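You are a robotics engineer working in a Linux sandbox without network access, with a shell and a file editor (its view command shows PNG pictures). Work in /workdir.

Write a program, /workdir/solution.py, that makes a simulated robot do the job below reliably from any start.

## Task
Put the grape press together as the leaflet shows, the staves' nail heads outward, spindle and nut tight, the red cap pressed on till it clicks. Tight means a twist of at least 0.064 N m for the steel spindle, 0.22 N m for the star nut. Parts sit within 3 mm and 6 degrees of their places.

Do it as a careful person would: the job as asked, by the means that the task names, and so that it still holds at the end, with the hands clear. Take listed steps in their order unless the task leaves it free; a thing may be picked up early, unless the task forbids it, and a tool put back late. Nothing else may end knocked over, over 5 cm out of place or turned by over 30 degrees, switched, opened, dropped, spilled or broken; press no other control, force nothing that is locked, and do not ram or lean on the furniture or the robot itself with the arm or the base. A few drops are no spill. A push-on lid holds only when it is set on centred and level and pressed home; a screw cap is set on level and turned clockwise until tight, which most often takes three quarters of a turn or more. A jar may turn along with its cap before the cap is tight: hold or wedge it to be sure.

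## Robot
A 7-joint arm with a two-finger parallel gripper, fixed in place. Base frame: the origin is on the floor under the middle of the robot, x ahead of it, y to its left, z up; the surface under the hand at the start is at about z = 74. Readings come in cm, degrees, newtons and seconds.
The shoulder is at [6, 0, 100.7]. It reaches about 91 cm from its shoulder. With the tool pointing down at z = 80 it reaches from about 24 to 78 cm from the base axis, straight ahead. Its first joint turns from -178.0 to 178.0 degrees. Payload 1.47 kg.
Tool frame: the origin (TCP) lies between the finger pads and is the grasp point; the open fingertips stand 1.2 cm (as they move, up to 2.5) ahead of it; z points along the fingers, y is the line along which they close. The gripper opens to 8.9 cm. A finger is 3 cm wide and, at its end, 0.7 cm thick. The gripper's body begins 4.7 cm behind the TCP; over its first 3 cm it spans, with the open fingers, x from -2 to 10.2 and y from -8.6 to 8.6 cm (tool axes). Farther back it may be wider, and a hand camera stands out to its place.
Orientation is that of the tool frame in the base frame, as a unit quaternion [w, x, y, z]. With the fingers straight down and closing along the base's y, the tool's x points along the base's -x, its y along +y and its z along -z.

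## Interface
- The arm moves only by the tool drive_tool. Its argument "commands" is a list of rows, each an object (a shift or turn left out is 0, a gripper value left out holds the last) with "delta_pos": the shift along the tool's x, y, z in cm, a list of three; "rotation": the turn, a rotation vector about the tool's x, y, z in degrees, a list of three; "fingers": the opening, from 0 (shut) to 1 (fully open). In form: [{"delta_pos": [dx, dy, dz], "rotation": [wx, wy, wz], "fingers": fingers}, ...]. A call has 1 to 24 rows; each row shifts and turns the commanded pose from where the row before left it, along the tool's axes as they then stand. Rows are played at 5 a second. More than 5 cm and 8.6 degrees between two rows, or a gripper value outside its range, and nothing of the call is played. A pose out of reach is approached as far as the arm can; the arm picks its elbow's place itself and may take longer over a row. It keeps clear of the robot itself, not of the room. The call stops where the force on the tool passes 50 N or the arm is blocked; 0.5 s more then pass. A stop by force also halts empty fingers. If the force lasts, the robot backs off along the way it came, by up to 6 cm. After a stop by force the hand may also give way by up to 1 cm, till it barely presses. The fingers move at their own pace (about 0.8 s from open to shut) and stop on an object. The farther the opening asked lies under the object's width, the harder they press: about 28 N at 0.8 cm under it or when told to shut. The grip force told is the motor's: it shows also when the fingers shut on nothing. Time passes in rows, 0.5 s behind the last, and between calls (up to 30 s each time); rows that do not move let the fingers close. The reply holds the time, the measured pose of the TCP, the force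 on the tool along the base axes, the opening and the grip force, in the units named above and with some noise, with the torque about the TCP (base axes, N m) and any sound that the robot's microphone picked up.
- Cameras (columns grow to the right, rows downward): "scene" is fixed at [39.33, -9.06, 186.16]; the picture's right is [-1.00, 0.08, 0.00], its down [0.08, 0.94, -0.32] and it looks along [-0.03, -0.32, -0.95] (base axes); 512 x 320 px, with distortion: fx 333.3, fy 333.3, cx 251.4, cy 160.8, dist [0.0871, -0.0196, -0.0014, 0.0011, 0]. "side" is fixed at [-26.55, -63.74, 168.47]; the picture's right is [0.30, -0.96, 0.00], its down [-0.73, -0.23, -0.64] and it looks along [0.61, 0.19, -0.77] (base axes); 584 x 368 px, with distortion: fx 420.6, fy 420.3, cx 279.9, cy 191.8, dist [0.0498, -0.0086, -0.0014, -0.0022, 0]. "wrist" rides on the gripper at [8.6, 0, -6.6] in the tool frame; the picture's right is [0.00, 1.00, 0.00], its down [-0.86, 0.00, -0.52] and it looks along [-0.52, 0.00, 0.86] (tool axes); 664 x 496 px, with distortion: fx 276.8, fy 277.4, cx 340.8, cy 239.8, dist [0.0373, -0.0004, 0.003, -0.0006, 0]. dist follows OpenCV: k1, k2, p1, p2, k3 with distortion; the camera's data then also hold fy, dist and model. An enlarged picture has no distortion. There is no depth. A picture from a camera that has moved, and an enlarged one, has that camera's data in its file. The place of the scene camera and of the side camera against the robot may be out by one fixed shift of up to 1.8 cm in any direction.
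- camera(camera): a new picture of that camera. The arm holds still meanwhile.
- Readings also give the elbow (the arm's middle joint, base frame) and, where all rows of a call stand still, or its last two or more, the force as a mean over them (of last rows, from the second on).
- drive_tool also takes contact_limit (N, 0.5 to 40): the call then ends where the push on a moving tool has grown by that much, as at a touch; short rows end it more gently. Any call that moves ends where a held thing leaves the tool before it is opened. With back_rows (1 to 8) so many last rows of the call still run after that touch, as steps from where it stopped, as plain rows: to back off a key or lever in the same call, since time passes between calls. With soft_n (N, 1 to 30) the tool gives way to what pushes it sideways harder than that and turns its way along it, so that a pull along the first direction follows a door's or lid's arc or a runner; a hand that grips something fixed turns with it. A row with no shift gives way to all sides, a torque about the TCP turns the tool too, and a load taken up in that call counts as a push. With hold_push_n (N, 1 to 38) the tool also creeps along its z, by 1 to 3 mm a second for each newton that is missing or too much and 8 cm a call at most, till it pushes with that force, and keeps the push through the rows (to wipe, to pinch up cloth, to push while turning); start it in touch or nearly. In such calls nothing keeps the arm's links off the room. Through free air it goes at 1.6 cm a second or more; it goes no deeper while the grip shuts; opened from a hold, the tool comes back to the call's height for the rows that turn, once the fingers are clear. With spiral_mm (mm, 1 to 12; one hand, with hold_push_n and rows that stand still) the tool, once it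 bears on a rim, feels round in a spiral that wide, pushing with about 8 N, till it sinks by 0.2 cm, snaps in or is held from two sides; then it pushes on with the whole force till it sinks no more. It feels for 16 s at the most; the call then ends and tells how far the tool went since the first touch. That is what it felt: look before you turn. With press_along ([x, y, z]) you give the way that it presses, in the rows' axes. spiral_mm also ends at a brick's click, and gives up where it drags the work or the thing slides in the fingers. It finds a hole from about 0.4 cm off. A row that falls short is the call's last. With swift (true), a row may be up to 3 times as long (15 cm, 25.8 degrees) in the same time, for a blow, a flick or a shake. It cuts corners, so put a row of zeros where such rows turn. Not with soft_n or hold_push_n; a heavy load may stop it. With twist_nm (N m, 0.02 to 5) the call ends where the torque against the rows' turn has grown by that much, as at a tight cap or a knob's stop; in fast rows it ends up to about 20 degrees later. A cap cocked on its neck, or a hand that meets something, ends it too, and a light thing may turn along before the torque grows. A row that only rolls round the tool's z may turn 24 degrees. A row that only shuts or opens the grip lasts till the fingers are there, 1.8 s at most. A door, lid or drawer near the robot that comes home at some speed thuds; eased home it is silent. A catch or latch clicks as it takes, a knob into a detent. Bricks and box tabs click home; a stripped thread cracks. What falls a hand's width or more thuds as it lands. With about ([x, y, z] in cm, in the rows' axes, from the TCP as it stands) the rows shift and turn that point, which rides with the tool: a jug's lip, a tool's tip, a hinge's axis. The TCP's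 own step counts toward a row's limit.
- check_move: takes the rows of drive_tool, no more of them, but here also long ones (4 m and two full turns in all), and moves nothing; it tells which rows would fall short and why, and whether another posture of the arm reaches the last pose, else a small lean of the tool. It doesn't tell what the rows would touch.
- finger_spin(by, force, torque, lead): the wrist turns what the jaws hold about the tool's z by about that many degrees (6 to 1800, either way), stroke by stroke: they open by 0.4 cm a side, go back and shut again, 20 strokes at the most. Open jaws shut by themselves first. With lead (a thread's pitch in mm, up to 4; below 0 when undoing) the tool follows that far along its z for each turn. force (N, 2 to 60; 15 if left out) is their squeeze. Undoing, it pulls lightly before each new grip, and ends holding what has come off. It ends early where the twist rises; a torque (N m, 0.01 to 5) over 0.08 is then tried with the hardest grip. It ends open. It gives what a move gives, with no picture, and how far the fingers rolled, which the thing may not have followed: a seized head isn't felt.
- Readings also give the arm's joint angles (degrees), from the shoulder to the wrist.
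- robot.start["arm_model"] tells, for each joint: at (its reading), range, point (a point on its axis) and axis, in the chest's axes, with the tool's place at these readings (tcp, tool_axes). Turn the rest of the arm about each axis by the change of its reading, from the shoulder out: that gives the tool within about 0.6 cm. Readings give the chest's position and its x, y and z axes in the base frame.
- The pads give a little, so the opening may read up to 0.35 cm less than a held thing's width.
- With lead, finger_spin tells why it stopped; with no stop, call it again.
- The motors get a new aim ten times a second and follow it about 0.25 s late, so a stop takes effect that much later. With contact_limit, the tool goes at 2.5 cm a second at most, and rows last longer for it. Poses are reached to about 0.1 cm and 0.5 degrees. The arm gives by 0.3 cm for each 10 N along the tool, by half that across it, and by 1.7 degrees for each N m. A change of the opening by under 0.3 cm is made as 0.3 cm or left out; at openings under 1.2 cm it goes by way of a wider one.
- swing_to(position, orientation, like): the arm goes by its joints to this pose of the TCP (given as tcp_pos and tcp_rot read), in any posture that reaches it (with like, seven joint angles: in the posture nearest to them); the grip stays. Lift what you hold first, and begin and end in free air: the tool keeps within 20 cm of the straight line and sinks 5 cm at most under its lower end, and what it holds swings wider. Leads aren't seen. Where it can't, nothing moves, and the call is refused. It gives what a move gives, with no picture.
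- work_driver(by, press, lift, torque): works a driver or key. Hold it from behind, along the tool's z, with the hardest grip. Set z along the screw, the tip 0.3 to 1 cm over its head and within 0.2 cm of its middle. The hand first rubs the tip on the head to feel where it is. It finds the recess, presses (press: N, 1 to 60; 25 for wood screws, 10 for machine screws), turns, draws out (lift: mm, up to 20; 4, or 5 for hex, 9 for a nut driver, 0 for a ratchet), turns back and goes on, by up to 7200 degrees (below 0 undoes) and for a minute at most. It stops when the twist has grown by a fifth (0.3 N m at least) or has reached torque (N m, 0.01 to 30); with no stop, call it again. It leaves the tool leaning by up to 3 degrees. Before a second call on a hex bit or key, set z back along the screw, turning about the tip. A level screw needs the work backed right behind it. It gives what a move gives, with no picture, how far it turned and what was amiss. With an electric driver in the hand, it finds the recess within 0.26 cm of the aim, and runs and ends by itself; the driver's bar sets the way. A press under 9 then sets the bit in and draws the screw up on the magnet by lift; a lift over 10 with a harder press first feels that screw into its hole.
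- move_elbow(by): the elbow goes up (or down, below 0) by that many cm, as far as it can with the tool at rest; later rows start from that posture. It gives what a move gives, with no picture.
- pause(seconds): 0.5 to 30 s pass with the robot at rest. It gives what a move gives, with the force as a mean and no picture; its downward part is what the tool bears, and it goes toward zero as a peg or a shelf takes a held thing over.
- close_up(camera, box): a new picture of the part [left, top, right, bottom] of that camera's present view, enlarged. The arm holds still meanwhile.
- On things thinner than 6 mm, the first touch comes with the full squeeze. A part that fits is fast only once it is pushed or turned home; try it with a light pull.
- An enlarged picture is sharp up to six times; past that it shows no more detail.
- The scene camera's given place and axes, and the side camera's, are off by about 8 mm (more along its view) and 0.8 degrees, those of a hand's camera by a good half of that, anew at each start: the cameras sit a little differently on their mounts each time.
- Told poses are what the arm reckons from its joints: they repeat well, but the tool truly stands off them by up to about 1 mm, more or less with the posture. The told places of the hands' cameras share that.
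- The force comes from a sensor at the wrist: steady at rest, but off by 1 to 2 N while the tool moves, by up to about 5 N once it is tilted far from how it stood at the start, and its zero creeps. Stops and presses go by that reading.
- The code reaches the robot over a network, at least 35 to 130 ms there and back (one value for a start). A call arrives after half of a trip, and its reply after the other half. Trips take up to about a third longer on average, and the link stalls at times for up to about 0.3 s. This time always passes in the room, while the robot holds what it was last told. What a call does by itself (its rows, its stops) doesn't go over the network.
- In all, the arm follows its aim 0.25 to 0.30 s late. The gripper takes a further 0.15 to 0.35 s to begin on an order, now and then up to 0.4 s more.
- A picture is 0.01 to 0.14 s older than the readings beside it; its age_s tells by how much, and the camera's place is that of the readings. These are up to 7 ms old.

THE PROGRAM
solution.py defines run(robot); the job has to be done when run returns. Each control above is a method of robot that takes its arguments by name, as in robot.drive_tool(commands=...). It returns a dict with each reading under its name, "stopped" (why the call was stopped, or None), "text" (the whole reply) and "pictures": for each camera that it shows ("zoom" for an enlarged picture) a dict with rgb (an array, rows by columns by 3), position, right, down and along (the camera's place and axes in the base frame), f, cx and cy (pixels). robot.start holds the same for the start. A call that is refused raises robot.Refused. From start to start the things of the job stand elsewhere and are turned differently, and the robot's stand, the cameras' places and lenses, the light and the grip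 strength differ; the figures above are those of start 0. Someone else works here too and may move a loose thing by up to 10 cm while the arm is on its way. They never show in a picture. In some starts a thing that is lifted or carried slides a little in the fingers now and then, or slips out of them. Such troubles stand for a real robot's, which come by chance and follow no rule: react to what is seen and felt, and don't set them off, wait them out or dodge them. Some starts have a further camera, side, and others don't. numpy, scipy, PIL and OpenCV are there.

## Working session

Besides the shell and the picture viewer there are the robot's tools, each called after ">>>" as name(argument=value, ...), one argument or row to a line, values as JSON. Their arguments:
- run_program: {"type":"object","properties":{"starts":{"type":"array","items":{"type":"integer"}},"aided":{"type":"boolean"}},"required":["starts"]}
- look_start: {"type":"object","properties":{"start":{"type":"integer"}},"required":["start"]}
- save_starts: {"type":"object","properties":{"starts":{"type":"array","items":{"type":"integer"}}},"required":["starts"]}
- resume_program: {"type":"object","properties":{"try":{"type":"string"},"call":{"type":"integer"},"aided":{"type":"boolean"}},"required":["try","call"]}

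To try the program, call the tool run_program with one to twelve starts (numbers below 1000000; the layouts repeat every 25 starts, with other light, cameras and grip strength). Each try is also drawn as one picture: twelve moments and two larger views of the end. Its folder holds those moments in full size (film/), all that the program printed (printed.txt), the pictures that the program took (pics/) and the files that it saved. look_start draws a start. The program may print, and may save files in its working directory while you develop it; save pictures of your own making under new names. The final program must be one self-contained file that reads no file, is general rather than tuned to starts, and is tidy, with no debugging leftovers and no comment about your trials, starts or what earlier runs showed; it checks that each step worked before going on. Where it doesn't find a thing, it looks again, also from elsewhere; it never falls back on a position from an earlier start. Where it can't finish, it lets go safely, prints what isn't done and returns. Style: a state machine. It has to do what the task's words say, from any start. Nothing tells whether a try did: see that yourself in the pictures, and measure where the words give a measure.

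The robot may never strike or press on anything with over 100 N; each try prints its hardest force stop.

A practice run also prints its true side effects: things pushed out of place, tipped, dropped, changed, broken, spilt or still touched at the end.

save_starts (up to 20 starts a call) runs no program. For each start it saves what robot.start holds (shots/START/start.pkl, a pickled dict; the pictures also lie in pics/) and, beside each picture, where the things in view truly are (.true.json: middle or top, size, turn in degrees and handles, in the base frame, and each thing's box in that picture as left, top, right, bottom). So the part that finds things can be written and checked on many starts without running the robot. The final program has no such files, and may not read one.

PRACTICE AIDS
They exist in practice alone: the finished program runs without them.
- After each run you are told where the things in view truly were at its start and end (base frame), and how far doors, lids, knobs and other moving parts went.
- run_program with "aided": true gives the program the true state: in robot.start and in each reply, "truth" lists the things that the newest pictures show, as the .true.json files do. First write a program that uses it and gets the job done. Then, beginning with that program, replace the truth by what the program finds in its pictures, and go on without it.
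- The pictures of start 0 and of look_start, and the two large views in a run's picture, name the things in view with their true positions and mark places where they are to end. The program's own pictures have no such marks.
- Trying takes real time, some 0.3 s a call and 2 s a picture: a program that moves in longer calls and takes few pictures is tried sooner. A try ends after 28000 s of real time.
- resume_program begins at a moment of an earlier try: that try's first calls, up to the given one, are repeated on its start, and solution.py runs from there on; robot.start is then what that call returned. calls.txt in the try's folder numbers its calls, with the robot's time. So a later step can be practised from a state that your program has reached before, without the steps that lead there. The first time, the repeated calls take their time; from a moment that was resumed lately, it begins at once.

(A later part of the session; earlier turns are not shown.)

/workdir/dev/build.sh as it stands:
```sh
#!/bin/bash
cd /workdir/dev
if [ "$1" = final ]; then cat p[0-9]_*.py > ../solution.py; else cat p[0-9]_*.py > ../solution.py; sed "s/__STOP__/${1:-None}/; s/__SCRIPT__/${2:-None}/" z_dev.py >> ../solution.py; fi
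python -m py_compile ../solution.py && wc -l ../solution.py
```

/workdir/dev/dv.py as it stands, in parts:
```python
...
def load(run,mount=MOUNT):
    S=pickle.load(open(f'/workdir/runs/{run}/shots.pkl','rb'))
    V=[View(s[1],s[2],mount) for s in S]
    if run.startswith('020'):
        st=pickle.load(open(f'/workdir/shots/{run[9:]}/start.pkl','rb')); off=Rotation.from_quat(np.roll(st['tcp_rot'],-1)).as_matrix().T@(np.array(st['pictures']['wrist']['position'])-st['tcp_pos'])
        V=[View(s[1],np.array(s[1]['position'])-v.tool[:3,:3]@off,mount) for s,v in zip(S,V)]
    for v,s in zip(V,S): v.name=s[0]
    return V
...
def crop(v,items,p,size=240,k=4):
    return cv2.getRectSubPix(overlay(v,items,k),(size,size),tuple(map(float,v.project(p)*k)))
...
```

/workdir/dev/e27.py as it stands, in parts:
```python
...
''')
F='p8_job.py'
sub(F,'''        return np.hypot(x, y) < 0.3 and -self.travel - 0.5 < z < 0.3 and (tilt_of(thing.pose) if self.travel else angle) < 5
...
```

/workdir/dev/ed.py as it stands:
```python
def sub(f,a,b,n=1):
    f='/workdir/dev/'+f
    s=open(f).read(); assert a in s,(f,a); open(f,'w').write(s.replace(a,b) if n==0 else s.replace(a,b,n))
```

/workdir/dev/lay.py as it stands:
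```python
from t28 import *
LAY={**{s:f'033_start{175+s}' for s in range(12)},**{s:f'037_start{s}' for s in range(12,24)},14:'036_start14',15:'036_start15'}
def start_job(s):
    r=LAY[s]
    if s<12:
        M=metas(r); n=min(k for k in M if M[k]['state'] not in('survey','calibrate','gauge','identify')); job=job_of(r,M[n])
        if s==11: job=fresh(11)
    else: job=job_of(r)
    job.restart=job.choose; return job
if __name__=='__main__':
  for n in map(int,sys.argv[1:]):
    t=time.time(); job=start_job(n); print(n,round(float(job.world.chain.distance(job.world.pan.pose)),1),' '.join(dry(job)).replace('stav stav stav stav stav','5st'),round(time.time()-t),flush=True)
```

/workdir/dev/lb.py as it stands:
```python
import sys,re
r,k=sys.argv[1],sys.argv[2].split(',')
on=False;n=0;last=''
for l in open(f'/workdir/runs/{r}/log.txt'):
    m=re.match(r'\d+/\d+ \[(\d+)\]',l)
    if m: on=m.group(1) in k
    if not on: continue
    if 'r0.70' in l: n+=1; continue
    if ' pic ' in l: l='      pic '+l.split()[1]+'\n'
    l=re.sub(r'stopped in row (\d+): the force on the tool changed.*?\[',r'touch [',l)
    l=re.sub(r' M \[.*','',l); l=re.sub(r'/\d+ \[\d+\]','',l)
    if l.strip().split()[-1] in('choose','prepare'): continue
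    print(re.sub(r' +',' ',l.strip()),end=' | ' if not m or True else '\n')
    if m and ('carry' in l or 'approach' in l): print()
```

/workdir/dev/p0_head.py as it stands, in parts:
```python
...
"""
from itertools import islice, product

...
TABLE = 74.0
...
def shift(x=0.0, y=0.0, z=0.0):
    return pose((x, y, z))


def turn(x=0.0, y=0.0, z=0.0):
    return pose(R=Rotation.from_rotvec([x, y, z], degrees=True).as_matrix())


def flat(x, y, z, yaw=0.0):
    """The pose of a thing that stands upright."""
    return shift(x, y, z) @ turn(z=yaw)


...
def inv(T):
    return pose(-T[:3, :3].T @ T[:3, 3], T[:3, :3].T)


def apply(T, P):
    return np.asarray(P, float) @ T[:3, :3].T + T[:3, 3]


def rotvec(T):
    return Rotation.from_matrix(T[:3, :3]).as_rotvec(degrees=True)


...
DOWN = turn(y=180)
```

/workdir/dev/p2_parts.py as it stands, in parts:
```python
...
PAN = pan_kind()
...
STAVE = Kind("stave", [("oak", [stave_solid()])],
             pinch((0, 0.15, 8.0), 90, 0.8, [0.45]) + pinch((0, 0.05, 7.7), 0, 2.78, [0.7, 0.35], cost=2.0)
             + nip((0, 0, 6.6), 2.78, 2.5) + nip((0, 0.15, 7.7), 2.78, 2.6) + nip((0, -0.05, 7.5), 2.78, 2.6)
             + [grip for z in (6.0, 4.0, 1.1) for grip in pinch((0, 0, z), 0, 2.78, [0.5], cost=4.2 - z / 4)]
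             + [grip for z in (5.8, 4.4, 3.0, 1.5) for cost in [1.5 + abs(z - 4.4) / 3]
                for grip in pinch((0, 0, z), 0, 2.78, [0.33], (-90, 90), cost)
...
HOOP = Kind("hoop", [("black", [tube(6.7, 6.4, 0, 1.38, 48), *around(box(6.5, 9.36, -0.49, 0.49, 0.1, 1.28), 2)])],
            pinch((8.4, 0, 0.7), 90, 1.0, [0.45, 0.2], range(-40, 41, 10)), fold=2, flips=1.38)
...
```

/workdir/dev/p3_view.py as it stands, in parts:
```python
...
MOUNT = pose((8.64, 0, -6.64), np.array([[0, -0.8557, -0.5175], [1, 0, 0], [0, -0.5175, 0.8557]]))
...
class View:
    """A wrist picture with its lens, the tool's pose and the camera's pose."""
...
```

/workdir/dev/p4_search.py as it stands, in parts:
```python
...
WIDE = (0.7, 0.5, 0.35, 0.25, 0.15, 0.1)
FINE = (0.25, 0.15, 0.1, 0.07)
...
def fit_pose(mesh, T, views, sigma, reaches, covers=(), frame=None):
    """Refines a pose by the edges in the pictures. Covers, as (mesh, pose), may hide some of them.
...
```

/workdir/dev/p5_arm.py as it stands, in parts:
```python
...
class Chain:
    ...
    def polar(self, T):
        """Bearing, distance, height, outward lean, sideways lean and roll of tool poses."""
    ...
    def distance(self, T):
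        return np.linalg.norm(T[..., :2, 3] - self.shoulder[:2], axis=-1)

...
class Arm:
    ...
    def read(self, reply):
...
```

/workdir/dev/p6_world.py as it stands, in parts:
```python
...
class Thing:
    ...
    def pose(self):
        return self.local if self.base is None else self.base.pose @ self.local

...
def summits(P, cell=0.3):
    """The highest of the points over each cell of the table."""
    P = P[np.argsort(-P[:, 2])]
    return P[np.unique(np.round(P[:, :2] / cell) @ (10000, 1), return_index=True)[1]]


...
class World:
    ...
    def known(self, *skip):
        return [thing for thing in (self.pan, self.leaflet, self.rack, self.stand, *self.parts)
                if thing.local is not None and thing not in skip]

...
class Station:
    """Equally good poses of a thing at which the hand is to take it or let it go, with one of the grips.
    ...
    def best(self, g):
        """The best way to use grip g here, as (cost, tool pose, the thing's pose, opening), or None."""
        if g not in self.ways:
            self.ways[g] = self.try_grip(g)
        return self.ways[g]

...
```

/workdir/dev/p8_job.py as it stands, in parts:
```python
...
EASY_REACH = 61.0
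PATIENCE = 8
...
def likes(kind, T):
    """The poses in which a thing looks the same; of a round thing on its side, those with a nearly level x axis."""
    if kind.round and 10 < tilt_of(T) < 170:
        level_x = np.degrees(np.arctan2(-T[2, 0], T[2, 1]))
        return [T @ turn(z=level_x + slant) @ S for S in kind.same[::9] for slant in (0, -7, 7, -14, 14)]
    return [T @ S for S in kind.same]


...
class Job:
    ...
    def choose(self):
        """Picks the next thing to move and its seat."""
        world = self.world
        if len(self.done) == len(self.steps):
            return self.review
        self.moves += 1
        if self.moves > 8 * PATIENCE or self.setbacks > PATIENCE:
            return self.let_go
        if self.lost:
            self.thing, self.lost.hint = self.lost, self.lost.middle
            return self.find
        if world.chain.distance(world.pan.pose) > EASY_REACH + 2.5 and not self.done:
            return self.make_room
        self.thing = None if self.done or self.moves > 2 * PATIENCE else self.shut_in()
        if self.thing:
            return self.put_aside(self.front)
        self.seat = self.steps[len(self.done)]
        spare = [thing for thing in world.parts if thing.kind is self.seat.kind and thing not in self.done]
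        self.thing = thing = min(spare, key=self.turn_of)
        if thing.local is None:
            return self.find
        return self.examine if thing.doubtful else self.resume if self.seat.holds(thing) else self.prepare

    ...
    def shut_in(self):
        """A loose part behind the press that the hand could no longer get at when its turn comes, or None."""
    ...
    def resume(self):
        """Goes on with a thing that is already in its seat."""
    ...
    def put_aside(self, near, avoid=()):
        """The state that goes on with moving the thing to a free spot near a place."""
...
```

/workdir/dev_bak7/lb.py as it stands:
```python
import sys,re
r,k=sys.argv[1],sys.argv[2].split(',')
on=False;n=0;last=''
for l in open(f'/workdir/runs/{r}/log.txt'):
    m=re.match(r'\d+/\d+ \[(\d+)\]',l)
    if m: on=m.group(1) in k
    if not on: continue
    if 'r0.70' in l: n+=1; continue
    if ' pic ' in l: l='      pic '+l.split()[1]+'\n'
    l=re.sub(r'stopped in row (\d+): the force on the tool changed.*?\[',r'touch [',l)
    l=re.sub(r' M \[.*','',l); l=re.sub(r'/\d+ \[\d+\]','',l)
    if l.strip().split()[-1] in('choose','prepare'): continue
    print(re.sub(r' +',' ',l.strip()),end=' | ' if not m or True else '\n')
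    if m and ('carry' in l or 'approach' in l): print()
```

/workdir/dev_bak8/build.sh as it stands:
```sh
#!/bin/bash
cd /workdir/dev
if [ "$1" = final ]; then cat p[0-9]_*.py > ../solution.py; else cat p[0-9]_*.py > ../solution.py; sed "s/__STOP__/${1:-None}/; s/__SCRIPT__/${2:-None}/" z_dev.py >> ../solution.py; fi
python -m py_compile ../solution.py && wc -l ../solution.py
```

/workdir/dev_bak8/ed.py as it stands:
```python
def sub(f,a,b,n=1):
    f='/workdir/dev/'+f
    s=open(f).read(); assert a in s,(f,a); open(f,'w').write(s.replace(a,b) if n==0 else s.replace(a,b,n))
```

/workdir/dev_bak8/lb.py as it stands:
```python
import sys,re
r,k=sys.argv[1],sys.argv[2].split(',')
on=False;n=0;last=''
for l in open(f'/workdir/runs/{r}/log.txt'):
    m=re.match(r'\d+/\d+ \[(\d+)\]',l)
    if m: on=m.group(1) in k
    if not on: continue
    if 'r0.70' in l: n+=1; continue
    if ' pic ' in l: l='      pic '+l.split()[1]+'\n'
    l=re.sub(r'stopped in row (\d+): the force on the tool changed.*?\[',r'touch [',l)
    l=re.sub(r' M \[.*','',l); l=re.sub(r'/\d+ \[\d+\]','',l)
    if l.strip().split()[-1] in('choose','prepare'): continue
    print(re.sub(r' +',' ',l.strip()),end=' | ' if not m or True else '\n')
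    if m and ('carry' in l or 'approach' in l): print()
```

```bash
cd /workdir/dev; python lb.py 033_start175 19 | grep -v "fit\|pic" | cut -c1-220; echo; python lb.py 033_start177 19 | grep -v "fit\|pic" | cut -c1-220; cat t46.py
```

```text
from t28 import *
s=int(sys.argv[1]); name=sys.argv[2]; kind=globals()[name]; job=fresh(s); w=job.world; c=w.chain
step=[k for k,x in enumerate(job.steps) if x.kind is kind][0]
for seat in job.steps[:step]:
    th=min([t for t in w.parts if t.kind is seat.kind and t not in job.done],key=job.turn_of); th.put(shift(z=-seat.travel)@seat.frame@seat.places[0],seat.base); job.done.append(th)
th=min([t for t in w.parts if t.kind is kind and t not in job.done],key=job.turn_of); b=float(sys.argv[3])
for t in w.parts:
    if t not in job.done and t is not th: t.put(None); t.failures=9
for r in eval(sys.argv[4]):
  for d in eval(sys.argv[5]):
    out=[]
    for yaw in range(0,eval(sys.argv[6]),15):
        th.makeshifts=[]; th.failures=0
        T=flat(*c.shoulder[:2],TABLE,b)@shift(d)@turn(z=yaw)@kind.rests[r]
        S=Station(w,th,likes(kind,T),kind.grips); n=sum(1 for g in np.nonzero(np.isfinite(S.bounds).any(1))[0] if S.best(g))
        if n: out.append(str(n)); continue
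        L=loosened(kind.grips); S=Station(w,th,[T],L); n=sum(1 for g in np.nonzero(np.isfinite(S.bounds).any(1))[0] if S.best(g))
        if n: out.append('~%d'%n); continue
        th.put(T); out.append('D' if choose_drag(w,th) else 'XX')
    print(name,r,d,' '.join(out),flush=True)
```

```bash
cd /workdir/dev; for r in 033_start175 033_start177; do grep -n "\[19\]" ../runs/$r/log.txt | cut -c1-200; echo; done; cat lb.py
```

```text
403:1000/1225 [19] choose 
404:1000/1225 [19] examine 
409:1014/1249 [19] choose 
410:1014/1249 [19] prepare 
411:1014/1254 [19] approach spout w2.5 o4.1 take [-24.  84.  77.  35. -14.  21.] leave [-63.  45.  77.   2. -37.  87.] -> table22
414:1037/1266 [19] grasp 
415:1044/1271 [19] carry w 2.6 F [-3.1  3.  -1.4]
418:1051/1279 [19] lower 
420:1055/1282 [19] release [ 0.07 -0.04  0.04] F [0.8 0.7 0.1]
421:1057/1283 [19] check 
422:1058/1284 [19] choose 
423:1058/1284 [19] examine 
428:1071/1308 [19] choose 
429:1071/1308 [19] prepare 
430:1071/1308 [19] approach spout w2.5 o4.1 take [-65.  45.  77.  -2.  24.  85.] leave [-51.  63.  83.  -0.   0.  83.] -> pan
433:1094/1319 [19] grasp 
434:1100/1322 [19] carry w 2.6 F [-1.1  0.  -1.8]
438:1104/1326 [19] lower 
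440:1113/1337 [19] release [ 0.01 -0.03  0.01] F [-0.2  0.8 -0.3]
441:1114/1339 [19] check 

691:1187/1519 [19] choose 
692:1187/1519 [19] examine 
697:1200/1542 [19] choose 
698:1200/1542 [19] prepare 
699:1200/1547 [19] approach spout w5.6 o7.2 take [26. 80. 78. 26. 10. 40.] leave [-3. 41. 78. 20.  1. -3.] -> table0
702:1222/1558 [19] grasp 
703:1228/1562 [19] carry w 5.73 F [0.4 0.4 0. ]
748:1234/1570 [19] feel [0.44 0.02 2.56] F [-0.06  0.19 -0.32]
749:1236/1572 [19] carry w 5.73 F [0.1 0.4 0.2]
752:1240/1578 [19] lower 
753:1244/1582 [19] release [ 0.06  0.05 -0.09] F [-0.5  0.2  2.9]
754:1245/1583 [19] check 
755:1247/1583 [19] choose 
756:1247/1583 [19] examine 
761:1261/1607 [19] choose 
762:1261/1607 [19] prepare 
763:1261/1620 [19] approach spout w5.6 o7.2 take [ -4.  40.  77.  23.   4. -11.] leave [ 9. 42. 77.  3. -7. 69.] -> table67
766:1289/1634 [19] grasp 
767:1295/1638 [19] carry w 5.68 F [ 0.3  0.1 -0.4]
770:1300/1644 [19] lower 
772:1303/1647 [19] release [ 0.   -0.02  0.15] F [0.1 0.3 0.8]
773:1304/1648 [19] check 
774:1306/1649 [19] choose 
775:1306/1649 [19] examine 
780:1320/1677 [19] choose 
781:1320/1677 [19] prepare 
782:1320/1681 [19] approach spout w5.6 o7.2 take [  9.  42.  77.  10. -25.  69.] leave [ -12.   43.   77.    9.  -39. -102.] -> table0
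785:1346/1695 [19] grasp 
786:1352/1700 [19] carry w 5.68 F [-0.2  0.1 -0.2]
789:1361/1710 [19] lower 
791:1364/1713 [19] release [-0.01  0.01  0.16] F [-0.2  0.5  0.5]
792:1366/1714 [19] check 
793:1367/1715 [19] choose 
794:1367/1715 [19] examine 
799:1382/1741 [19] choose 
800:1382/1741 [19] prepare 
801:1382/1741 [19] approach spout w2.5 o4.1 take [-13.  45.  77. -22.  -7. -19.] leave [-5. 61. 83.  0.  0. 91.] -> pan
804:1401/1751 [19] grasp 
805:1407/1755 [19] carry w 2.6 F [0.2 0.2 0.1]
809:1413/1762 [19] lower 
811:1422/1774 [19] release [-0.05  0.05 -0.06] F [0.  1.  0.6]
812:1423/1777 [19] check 

import sys,re
r,k=sys.argv[1],sys.argv[2].split(',')
on=False;n=0;last=''
for l in open(f'/workdir/runs/{r}/log.txt'):
    m=re.match(r'\d+/\d+ \[(\d+)\]',l)
    if m: on=m.group(1) in k
    if not on: continue
    if 'r0.70' in l: n+=1; continue
    if ' pic ' in l: l='      pic '+l.split()[1]+'\n'
    l=re.sub(r'stopped in row (\d+): the force on the tool changed.*?\[',r'touch [',l)
    l=re.sub(r' M \[.*','',l); l=re.sub(r'/\d+ \[\d+\]','',l)
    if l.strip().split()[-1] in('choose','prepare'): continue
    print(re.sub(r' +',' ',l.strip()),end=' | ' if not m or True else '\n')
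    if m and ('carry' in l or 'approach' in l): print()
```

```bash
cd /workdir/runs; ls 034_start18 034_start18/film; ls 034_start18/pics | head -5; ls 034_start18/pics | wc -l; cat 034_start18/printed.txt; tail -3 034_start18/calls.txt | cut -c1-300
```

```text
034_start18:
calls.txt
film
film.png
pics
printed.txt
solution.py

034_start18/film:
00_0s.png
01_39s.png
02_65s.png
03_130s.png
04_184s.png
05_259s.png
06_346s.png
07_486s.png
08_668s.png
09_872s.png
10_967s.png
11_1115s.png
000_scene.json
000_scene.png
000_side.json
000_side.png
000_wrist.json
184
The press is put together.
623 1106.4 s drive_tool
624 1106.5 s camera
625 1114.5 s drive_tool
```

```bash
cd /workdir/runs; for d in 033_start1*; do echo -n "$d: "; grep "fit hoop r0.50" $d/log.txt | awk '{$1="";$2="";$3=""; printf "%s ;", $0}'; echo; done | cut -c1-230; python - <<'E'
import json; print(json.load(open('/workdir/runs/034_start18/pics/'+sorted(__import__('os').listdir('/workdir/runs/034_start18/pics'))[-2])))
E
ls 034_start18/pics | tail -8
```

```text
033_start175:    s0.93 [ 0.02 -0.04 -0.07] [ 0.1 -0. 0. ] ;   s0.89 [-0. -0.04 -0.04] [-0.4 0.2 0.1] ;
033_start176:    s0.96 [-0.05 0.06 -0.1 ] [0.7 0.5 0.2] ;   s0.86 [-0.04 -0.02 -0.03] [ 0.9 -0.6 0.4] ;
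033_start177:    s0.91 [-0.02 -0.01 -0.05] [ 0. -0.3 0.2] ;   s0.83 [ 0.07 -0.06 -0.03] [-1.3 1. -0.3] ;
033_start178:    s0.95 [ 0.02 0.01 -0.07] [ 0.1 -0. -0.2] ;   s0.89 [0.04 0.02 0.01] [-0.5 0.4 0.2] ;
033_start179:    s0.94 [ 0.01 0.01 -0.1 ] [-0.2 -0.2 0.4] ;   s0.85 [0.07 0.11 0.06] [-1.2 1.1 1. ] ;
033_start180:    s0.95 [ 0.05 -0.01 -0.09] [0.1 0.1 0.1] ;   s0.88 [ 0.06 0.02 -0.03] [-0.5 0.3 -0. ] ;
033_start181:    s0.92 [ 0.03 -0.03 -0.13] [ 0.2 0.2 -0.2] ;   s0.81 [ 0.07 -0.07 -0.04] [-0.8 1.1 0.4] ;
033_start182:    s0.95 [ 0.02 -0.03 -0.02] [ 0.2 0.2 -0. ] ;   s0.85 [ 0.03 -0.02 -0.01] [-1.1 1.1 0.1] ;
033_start183:    s0.52 [-0. -0.07 -0.37] [-2.7 -0.1 0.9] ;   s0.87 [-0.01 -0.04 -0.08] [-0.1 -0.1 -0.3] ;   s0.83 [-0.08 -0.09 -0.02] [-1. 0.3 -0.3] ;
033_start184:    s0.93 [ 0.01 -0.06 -0.09] [ 0.1 -0.1 0.1] ;   s0.81 [-0.02 -0.08 0.02] [-0.5 0.8 0.9] ;
033_start185:    s0.92 [-0. -0.01 -0.08] [ 0.1 -0.1 -0.1] ;   s0.78 [ 0.01 -0.02 -0.01] [-0.8 0.3 -0.1] ;
033_start186:    s0.95 [ 0.01 0.05 -0.06] [-0. -0.1 -0.5] ;
{'position': [68.46, -9.79, 110.79], 'right': [0.9038, -0.428, 0.0], 'down': [-0.3661, -0.773, 0.5181], 'along': [-0.2217, -0.4682, -0.8553], 'f': 276.8, 'cx': 340.8, 'cy': 239.8, 'fy': 277.4, 'dist': [0.0373, -0.0004, 0.003, -0.0006, 0], 'model': 'radial', 'age_s': 0.036}
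668_wrist.json
668_wrist.png
671_wrist.json
671_wrist.png
674_wrist.json
674_wrist.png
677_wrist.json
677_wrist.png
```

```bash
cd /workdir/dev; sed -n 1,60p p3_view.py; cat > t56.py <<'E'
"""Relative fit of hoop etc. to the pan in the last pictures of a final-build run: t56.py RUN x y yaw"""
from dv import *
def views_of(r,last=3,first=None):
    fs=sorted(glob.glob(f'/workdir/runs/{r}/pics/*_wrist.json'),key=lambda f:int(os.path.basename(f).split('_')[0])); V=[]
    for f in (fs[-last:] if first is None else [fs[k] for k in first]):
        j=json.load(open(f)); j['rgb']=cv2.imread(f[:-4]+'png')[...,::-1].copy()
        cam=pose(j['position'],Rotation.from_matrix(np.c_[j['right'],j['down'],j['along']]).as_matrix())
        V.append(View(j,(cam@inv(MOUNT))[:3,3],MOUNT,4.0))
    return V
if __name__=='__main__':
    r=sys.argv[1]; P=flat(float(sys.argv[2]),float(sys.argv[3]),TABLE,float(sys.argv[4]))
    staves=[(STAVE.mesh,turn(z=18+36*k)@flat(5.78,0,7.0,90)) for k in range(10)]
    ims=[]
    for v in views_of(r):
        T,s=max((fit_pose(PAN.mesh,shift(0,0,dz)@P,[v],(.5,.5,.5,.7,.7,2),WIDE+FINE,[(m,P@U) for m,U in staves],P) for dz in(-.5,0,.5)),key=lambda f:f[1])
        H,s2=fit_pose(HOOP.mesh,T@shift(z=14.2),[v],(.3,.3,.03,.3,.3,3),WIDE+FINE,[(m,T@U) for m,U in staves])
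        print(round(s,2),(inv(P)@T)[:3,3],round(s2,2),(inv(T)@H)[:3,3],rotvec(inv(T)@H))
        ims.append(crop(v,[(HOOP.mesh,T@shift(z=14.2))],apply(T,(0,0,13)),440,2))
    cv2.imwrite('/workdir/tmp/m.png',np.hstack(ims)[...,::-1])
E
python t56.py 034_start18 65.4 -11.0 -89
```

```text
# ---------------------------------------------------------------- pictures and edge fitting

MOUNT = pose((8.64, 0, -6.64), np.array([[0, -0.8557, -0.5175], [1, 0, 0], [0, -0.5175, 0.8557]]))


def fill(points, mesh, eye, shape):
    """A mask of the mesh's triangles that face the eye, its corners being at the given pixels (NaN: out of sight)."""
    mask = np.zeros(shape, np.uint8)
    facing = (((eye - mesh.V[mesh.F[:, 0]]) * mesh.N).sum(1) > 0) & ~np.isnan(points[mesh.F, 0]).any(1)
    for corners in np.round(np.clip(points[mesh.F[facing]], -4000, 4000) * 16).astype(np.int32):
        cv2.fillConvexPoly(mask, corners, 1, shift=4)
    return mask


class View:
    """A wrist picture with its lens, the tool's pose and the camera's pose."""

    def __init__(self, pic, tcp, mount=MOUNT, opening=8.9):
        self.rgb = pic["rgb"]
        self.soft = cv2.GaussianBlur(np.sqrt(self.rgb.astype(np.float32) + 8) * 16, (0, 0), 0.9)
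        self.h, self.w = self.rgb.shape[:2]
        self.f = np.array([pic["f"], pic.get("fy", pic["f"])], float)
        self.c = np.array([pic["cx"], pic["cy"]], float)
        self.dist = np.array(pic.get("dist", np.zeros(5)), float)
        axes = np.array([pic["right"], pic["down"], pic["along"]], float).T
        self.tool = pose(tcp, Rotation.from_matrix(axes @ MOUNT[:3, :3].T).as_matrix())
        self.cam, self.hand, self.colours = self.tool @ mount, hand_mesh(opening), None

    def pixels(self, Q):
        """Pixel places of points given in the camera's axes."""
        xy = Q[..., :2] / np.maximum(Q[..., 2:], 1e-3)
        k1, k2, p1, p2, _ = self.dist
        x, y = np.clip(xy[..., 0], -3, 3), np.clip(xy[..., 1], -3, 3)
        r2 = x * x + y * y
        g = 1 + k1 * r2 + k2 * np.minimum(r2, 2) ** 2
        xd = x * g + 2 * p1 * x * y + p2 * (r2 + 2 * x * x)
        yd = y * g + 2 * p2 * x * y + p1 * (r2 + 2 * y * y)
        return np.stack([xd, yd], -1) * self.f + self.c

    def project(self, P):
        return self.pixels(apply(inv(self.cam), P))

    def inside(self, uv, margin=2):
        return ((uv >= margin) & (uv <= np.array([self.w, self.h]) - 1 - margin)).all(-1)

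    def on_level(self, uv, z):
        """Where the rays through pixels meet the level z."""
        K = np.array([[self.f[0], 0, self.c[0]], [0, self.f[1], self.c[1]], [0, 0, 1]])
        xy = cv2.undistortPoints(np.array(uv, float).reshape(-1, 1, 2), K, self.dist)[:, 0]
        d = np.c_[xy, np.ones(len(xy))] @ self.cam[:3, :3].T
        return self.cam[:3, 3] + d * ((z - self.cam[2, 3]) / np.minimum(d[:, 2:], -1e-3))

    def silhouette(self, mesh, T):
        Q = apply(inv(self.cam) @ T, mesh.V)
        points = np.where(Q[:, 2:] > 0.5, self.pixels(Q), np.nan)
        return fill(points, mesh, apply(inv(T), self.cam[:3, 3]), (self.h, self.w))

    def sample(self, image, uv):
        uv = uv.astype(np.float32)
        return cv2.remap(image, uv[..., 0], uv[..., 1], cv2.INTER_LINEAR, borderMode=cv2.BORDER_REPLICATE)
0.47 [-0.061  0.154  0.546] 0.47 [ 0.192  0.04  14.2  ] [-0.008 -0.003 -0.827]
0.59 [0.266 0.34  0.302] 0.69 [ 0.185  0.063 14.199] [-0.05   0.084 -0.989]
0.52 [-0.097  0.052  0.3  ] 0.85 [ 0.185  0.063 14.181] [ 0.002  0.004 -1.017]
```

```bash
cd /workdir/dev; cat > t57.py <<'E'
from t56 import *
r='034_start18'; P=flat(65.4,-11.0,TABLE,-89)
staves=[(STAVE.mesh,turn(z=18+36*k)@flat(5.78,0,7.0,90)) for k in range(10)]
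V=views_of(r,34)
for k,v in enumerate(V):
    if np.linalg.norm((v.tool-P)[:2,3])>14: continue
    T,s=max((fit_pose(PAN.mesh,shift(0,0,dz)@P,[v],(.5,.5,.5,.7,.7,2),WIDE+FINE,[(m,P@U) for m,U in staves],P) for dz in(0,.4)),key=lambda f:f[1])
    H,s2=fit_pose(HOOP.mesh,T@shift(z=14.2),[v],(.3,.3,.03,.3,.3,3),WIDE+FINE,[(m,T@U) for m,U in staves])
    print(k,apply(inv(P),v.tool[:3,3]).round(),round(s,2),round(s2,2),(inv(T)@H)[:2,3].round(2),rotvec(inv(T)@H)[2].round(1))
E
python t57.py
```

```text
0 [ 9. -0. 25.] 0.71 0.47 [-0.21 -0.02] -0.0
1 [ 9. -0. 22.] 0.73 0.77 [0.22 0.08] -1.2
3 [ 0.  1. 31.] 0.72 0.59 [0.15 0.05] -0.8
4 [ 0.  1. 23.] 0.73 0.7 [0.15 0.08] -0.6
11 [ 0. -1. 31.] 0.66 0.77 [0.13 0.09] -1.0
12 [ 0. -1. 22.] 0.58 0.82 [0.13 0.09] -0.4
14 [ 0. -0. 26.] 0.66 0.75 [0.14 0.07] -0.4
15 [ 0.  0. 24.] 0.64 0.79 [0.15 0.05] -0.4
17 [ 0. -0. 26.] 0.62 0.76 [0.23 0.05] -1.0
18 [ 0.  0. 26.] 0.65 0.76 [0.18 0.06] -1.2
20 [ 0. -0. 26.] 0.64 0.77 [0.16 0.08] -1.1
21 [ 0. -0. 32.] 0.65 0.76 [0.16 0.07] -1.0
31 [ 4.  0. 30.] 0.46 0.48 [0.12 0.01] -0.6
32 [ 5. -2. 30.] 0.59 0.69 [0.19 0.06] -1.0
33 [ 7. -1. 30.] 0.52 0.85 [0.18 0.06] -1.0
```

```bash
cd /workdir/dev; python - <<'E'
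from ed import sub
sub('p8_job.py','''        """Picks the next thing to move and its seat."""
        world = self.world
        if len(self.done) == len(self.steps):''','''        """Decides whether to go on, and with what."""
        if len(self.done) == len(self.steps):''')
sub('p8_job.py','''        if world.chain.distance(world.pan.pose) > EASY_REACH + 2.5 and not self.done:
            return self.make_room
        self.thing = None if self.done or self.moves > 2 * PATIENCE else self.shut_in()
        if self.thing:
            return self.put_aside(self.front)
        self.seat = self.steps[len(self.done)]
        spare = [thing for thing in world.parts if''','''        return self.next_step if self.done else self.arrange

    def arrange(self):
        """Sees to it that all parts are known, the press is in easy reach and nothing will be shut in behind it."""
        world = self.world
        self.thing = next((thing for thing in world.parts if thing.local is None and thing.failures < 2), None)
        if self.thing:
            return self.find
        if world.chain.distance(world.pan.pose) > EASY_REACH + 2.5:
            return self.make_room
        self.thing = self.shut_in()
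        return self.put_aside(self.front) if self.thing else self.next_step

    def next_step(self):
        """Picks the leaflet's next seat and a thing for it."""
        self.seat = self.steps[len(self.done)]
        spare = [thing for thing in self.world.parts if''')
E
sed -n '/def choose(self)/,/def make_room/p' p8_job.py; cat ev.py; ./build.sh
```

```text
    def choose(self):
        """Decides whether to go on, and with what."""
        if len(self.done) == len(self.steps):
            return self.review
        self.moves += 1
        if self.moves > 8 * PATIENCE or self.setbacks > PATIENCE:
            return self.let_go
        if self.lost:
            self.thing, self.lost.hint = self.lost, self.lost.middle
            return self.find
        return self.next_step if self.done else self.arrange

    def arrange(self):
        """Sees to it that all parts are known, the press is in easy reach and nothing will be shut in behind it."""
        world = self.world
        self.thing = next((thing for thing in world.parts if thing.local is None and thing.failures < 2), None)
        if self.thing:
            return self.find
        if world.chain.distance(world.pan.pose) > EASY_REACH + 2.5:
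            return self.make_room
        self.thing = self.shut_in()
        return self.put_aside(self.front) if self.thing else self.next_step

    def next_step(self):
        """Picks the leaflet's next seat and a thing for it."""
        self.seat = self.steps[len(self.done)]
        spare = [thing for thing in self.world.parts if thing.kind is self.seat.kind and thing not in self.done]
        self.thing = thing = min(spare, key=self.turn_of)
        if thing.local is None:
            return self.find
        return self.examine if thing.doubtful else self.resume if self.seat.holds(thing) else self.prepare

    def turn_of(self, thing):
        """Orders like parts: one that is lost or lies on the press, then those with least trouble, strays first."""
        world = self.world
        if thing.local is None:
            return thing.failures > 1, thing.failures, False, 0
        on_press = np.linalg.norm((thing.middle - world.pan.pose[:3, 3])[:2]) < 9 and thing.middle[2] > TABLE + 6
        return not on_press, thing.failures, thing.base is not None, world.chain.distance(thing.pose)

    def shut_in(self):
        """A loose part behind the press that the hand could no longer get at when its turn comes, or None."""
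        world, press = self.world, []
        bearing, distance = world.chain.polar(world.pan.pose @ DOWN)[:2]
        for seat, thing in product(self.steps, world.known()):
            if thing is world.pan:
                press.append(apply(seat.frame @ shift(z=1) @ seat.places[0], seat.kind.dots))
            elif thing.kind is seat.kind and thing.base is None and thing.failures < 3:
                way, far = world.chain.polar(shift(*thing.middle) @ DOWN)[:2]
                if far > distance and abs(way - bearing) < 22:
                    station = Station(world, thing, likes(thing.kind, thing.pose), thing.kind.grips)
                    station.points = summits(np.vstack([station.points, *press[:-1]]))
                    if not any(map(station.best, range(len(station.grips)))):
                        return thing
        return None

    def resume(self):
        """Goes on with a thing that is already in its seat."""
        seat, thing = self.seat, self.thing
        goal = seat.frame @ seat.places[0]
        self.place = seat.places[0] @ turn(z=yaw_of(inv(goal) @ thing.pose) if thing.kind is NUT else 0)
        sunk = max(goal[2, 3] - thing.pose[2, 3], 0) if seat.travel else 0.0
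        thing.put(shift(z=-sunk) @ seat.frame @ self.place, seat.base)
        return self.fasten if seat.travel else self.check

    def make_room(self):
import sys,re,glob
run=sys.argv[1]; only=sys.argv[2:]
for d in sorted(glob.glob(f'/workdir/runs/{run}_start*'),key=lambda d:int(d.split('start')[1])):
    s=d.split('start')[1]
    if only and s not in only: continue
    out=[];k=None;t=0
    for l in open(d+'/log.txt'):
        m=re.match(r'(\d+)/\d+ \[(\d+)\] (\w+) ?(.*)',l)
        if m:
            t=m[1]
            if m[2]!=k: k=m[2]; out.append('|')
            if m[3]=='approach':
                n=m[4].split(' w')[0].split()[-1][:4]; to=m[4].split('-> ')[1]; out.append(n+('~' if '~' in m[4] else '')+('' if to=='pan' else '>'+to.replace('table','')))
            elif m[3] in('find','examine','feel','resume','drag'): out.append({'drag':'D','find':'F','examine':'E','feel':'f','resume':'R'}[m[3]])
        elif 'TROUBLE' in l: out.append('DROP@'+t if 'injected' in l else f'!{t}:'+l.strip()[8:].replace('the ','')[:45]+'!')
        elif 'GAVE UP' in l or 'Error' in l: out.append('**'+l.strip()+'**')
    print(s,re.sub(r'(\| stav )+(?=\|)',lambda m:'| %d*st '%(len(m[0])//7),' '.join(out)),f'[{k}] {t}s')
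2491 ../solution.py
```

```bash
cd /workdir/dev; python - <<'E'
import re
from ed import sub
s=open('p8_job.py').read()
a=s.index('    def shut_in(self):'); b=s.index('    def resume(self):')
s=s[:a]+'''    def shut_in(self):
        """A loose part behind the press that the hand could no longer get at when its turn comes, or None."""
        world = self.world
        bearing, distance = world.chain.polar(world.pan.pose @ DOWN)[:2]
        for thing in world.known(world.pan, world.leaflet, world.rack, world.stand):
            way, far = world.chain.polar(shift(*thing.middle) @ DOWN)[:2]
            if thing.base is None and thing.failures < 3 and far > distance and abs(way - bearing) < 22:
                earlier = takewhile(lambda seat: seat.kind is not thing.kind, self.steps)
                press = [apply(seat.frame @ shift(z=1) @ seat.places[0], seat.kind.dots) for seat in earlier]
                station = Station(world, thing, likes(thing.kind, thing.pose), thing.kind.grips)
                station.points = summits(np.vstack([station.points, *press]))
                if not any(station.best(g) for g in range(len(station.grips))):
                    return thing
        return None

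'''+s[b:]
open('p8_job.py','w').write(s)
sub('p0_head.py','import islice, product','import islice, product, takewhile')
E
python lay.py 14 1 & python lay.py 15 22; wait; ./build.sh
```

```text
15 57.3 spou>22~(w3.0 28,-14|31,-1) spin grid(w2.2 35,6|36,-1)[10s] 5st 5st hoop boar boar plat nut cap cup spou(w2.5 -19,12|0,0) 27
14 64.8 hoop>0 SLIDE 4.0 spou>22~(w7.2 36,1|14,33)[7s] spin grid(w2.2 35,-9|36,-1)[9s] 5st 5st hoop boar boar(w4.0 28,-12|30,-1) plat nut cap cup spou(w2.5 -23,3|0,0) 29
22 64.0 SLIDE 3.2 spin grid(w2.2 36,-5|36,1)[12s] stav stav stav(w0.8 4,9|6,-8) 5st stav stav hoop boar boar>0(w1.4 20,4|20,0) boar plat nut cap cup spou(w2.5 12,19|0,0) 30
1 69.5 hoop>0 plat>0 nut>0 SLIDE 8.8 spin grid(w2.2 36,3|36,-4) 5st stav stav stav(w0.8 2,10|7,7) stav>0(w2.8 20,-2|20,2)[9s] stav stav>rack(w2.8 20,-3|20,-2)[8s] stav hoop boar boar>0(w1.4 38,12|17,36) boar plat nut cap cup spou>22(w2.5 7,-2|6,-4)[15s] spou(w2.5 -19,13|0,0) 51
2490 ../solution.py
```

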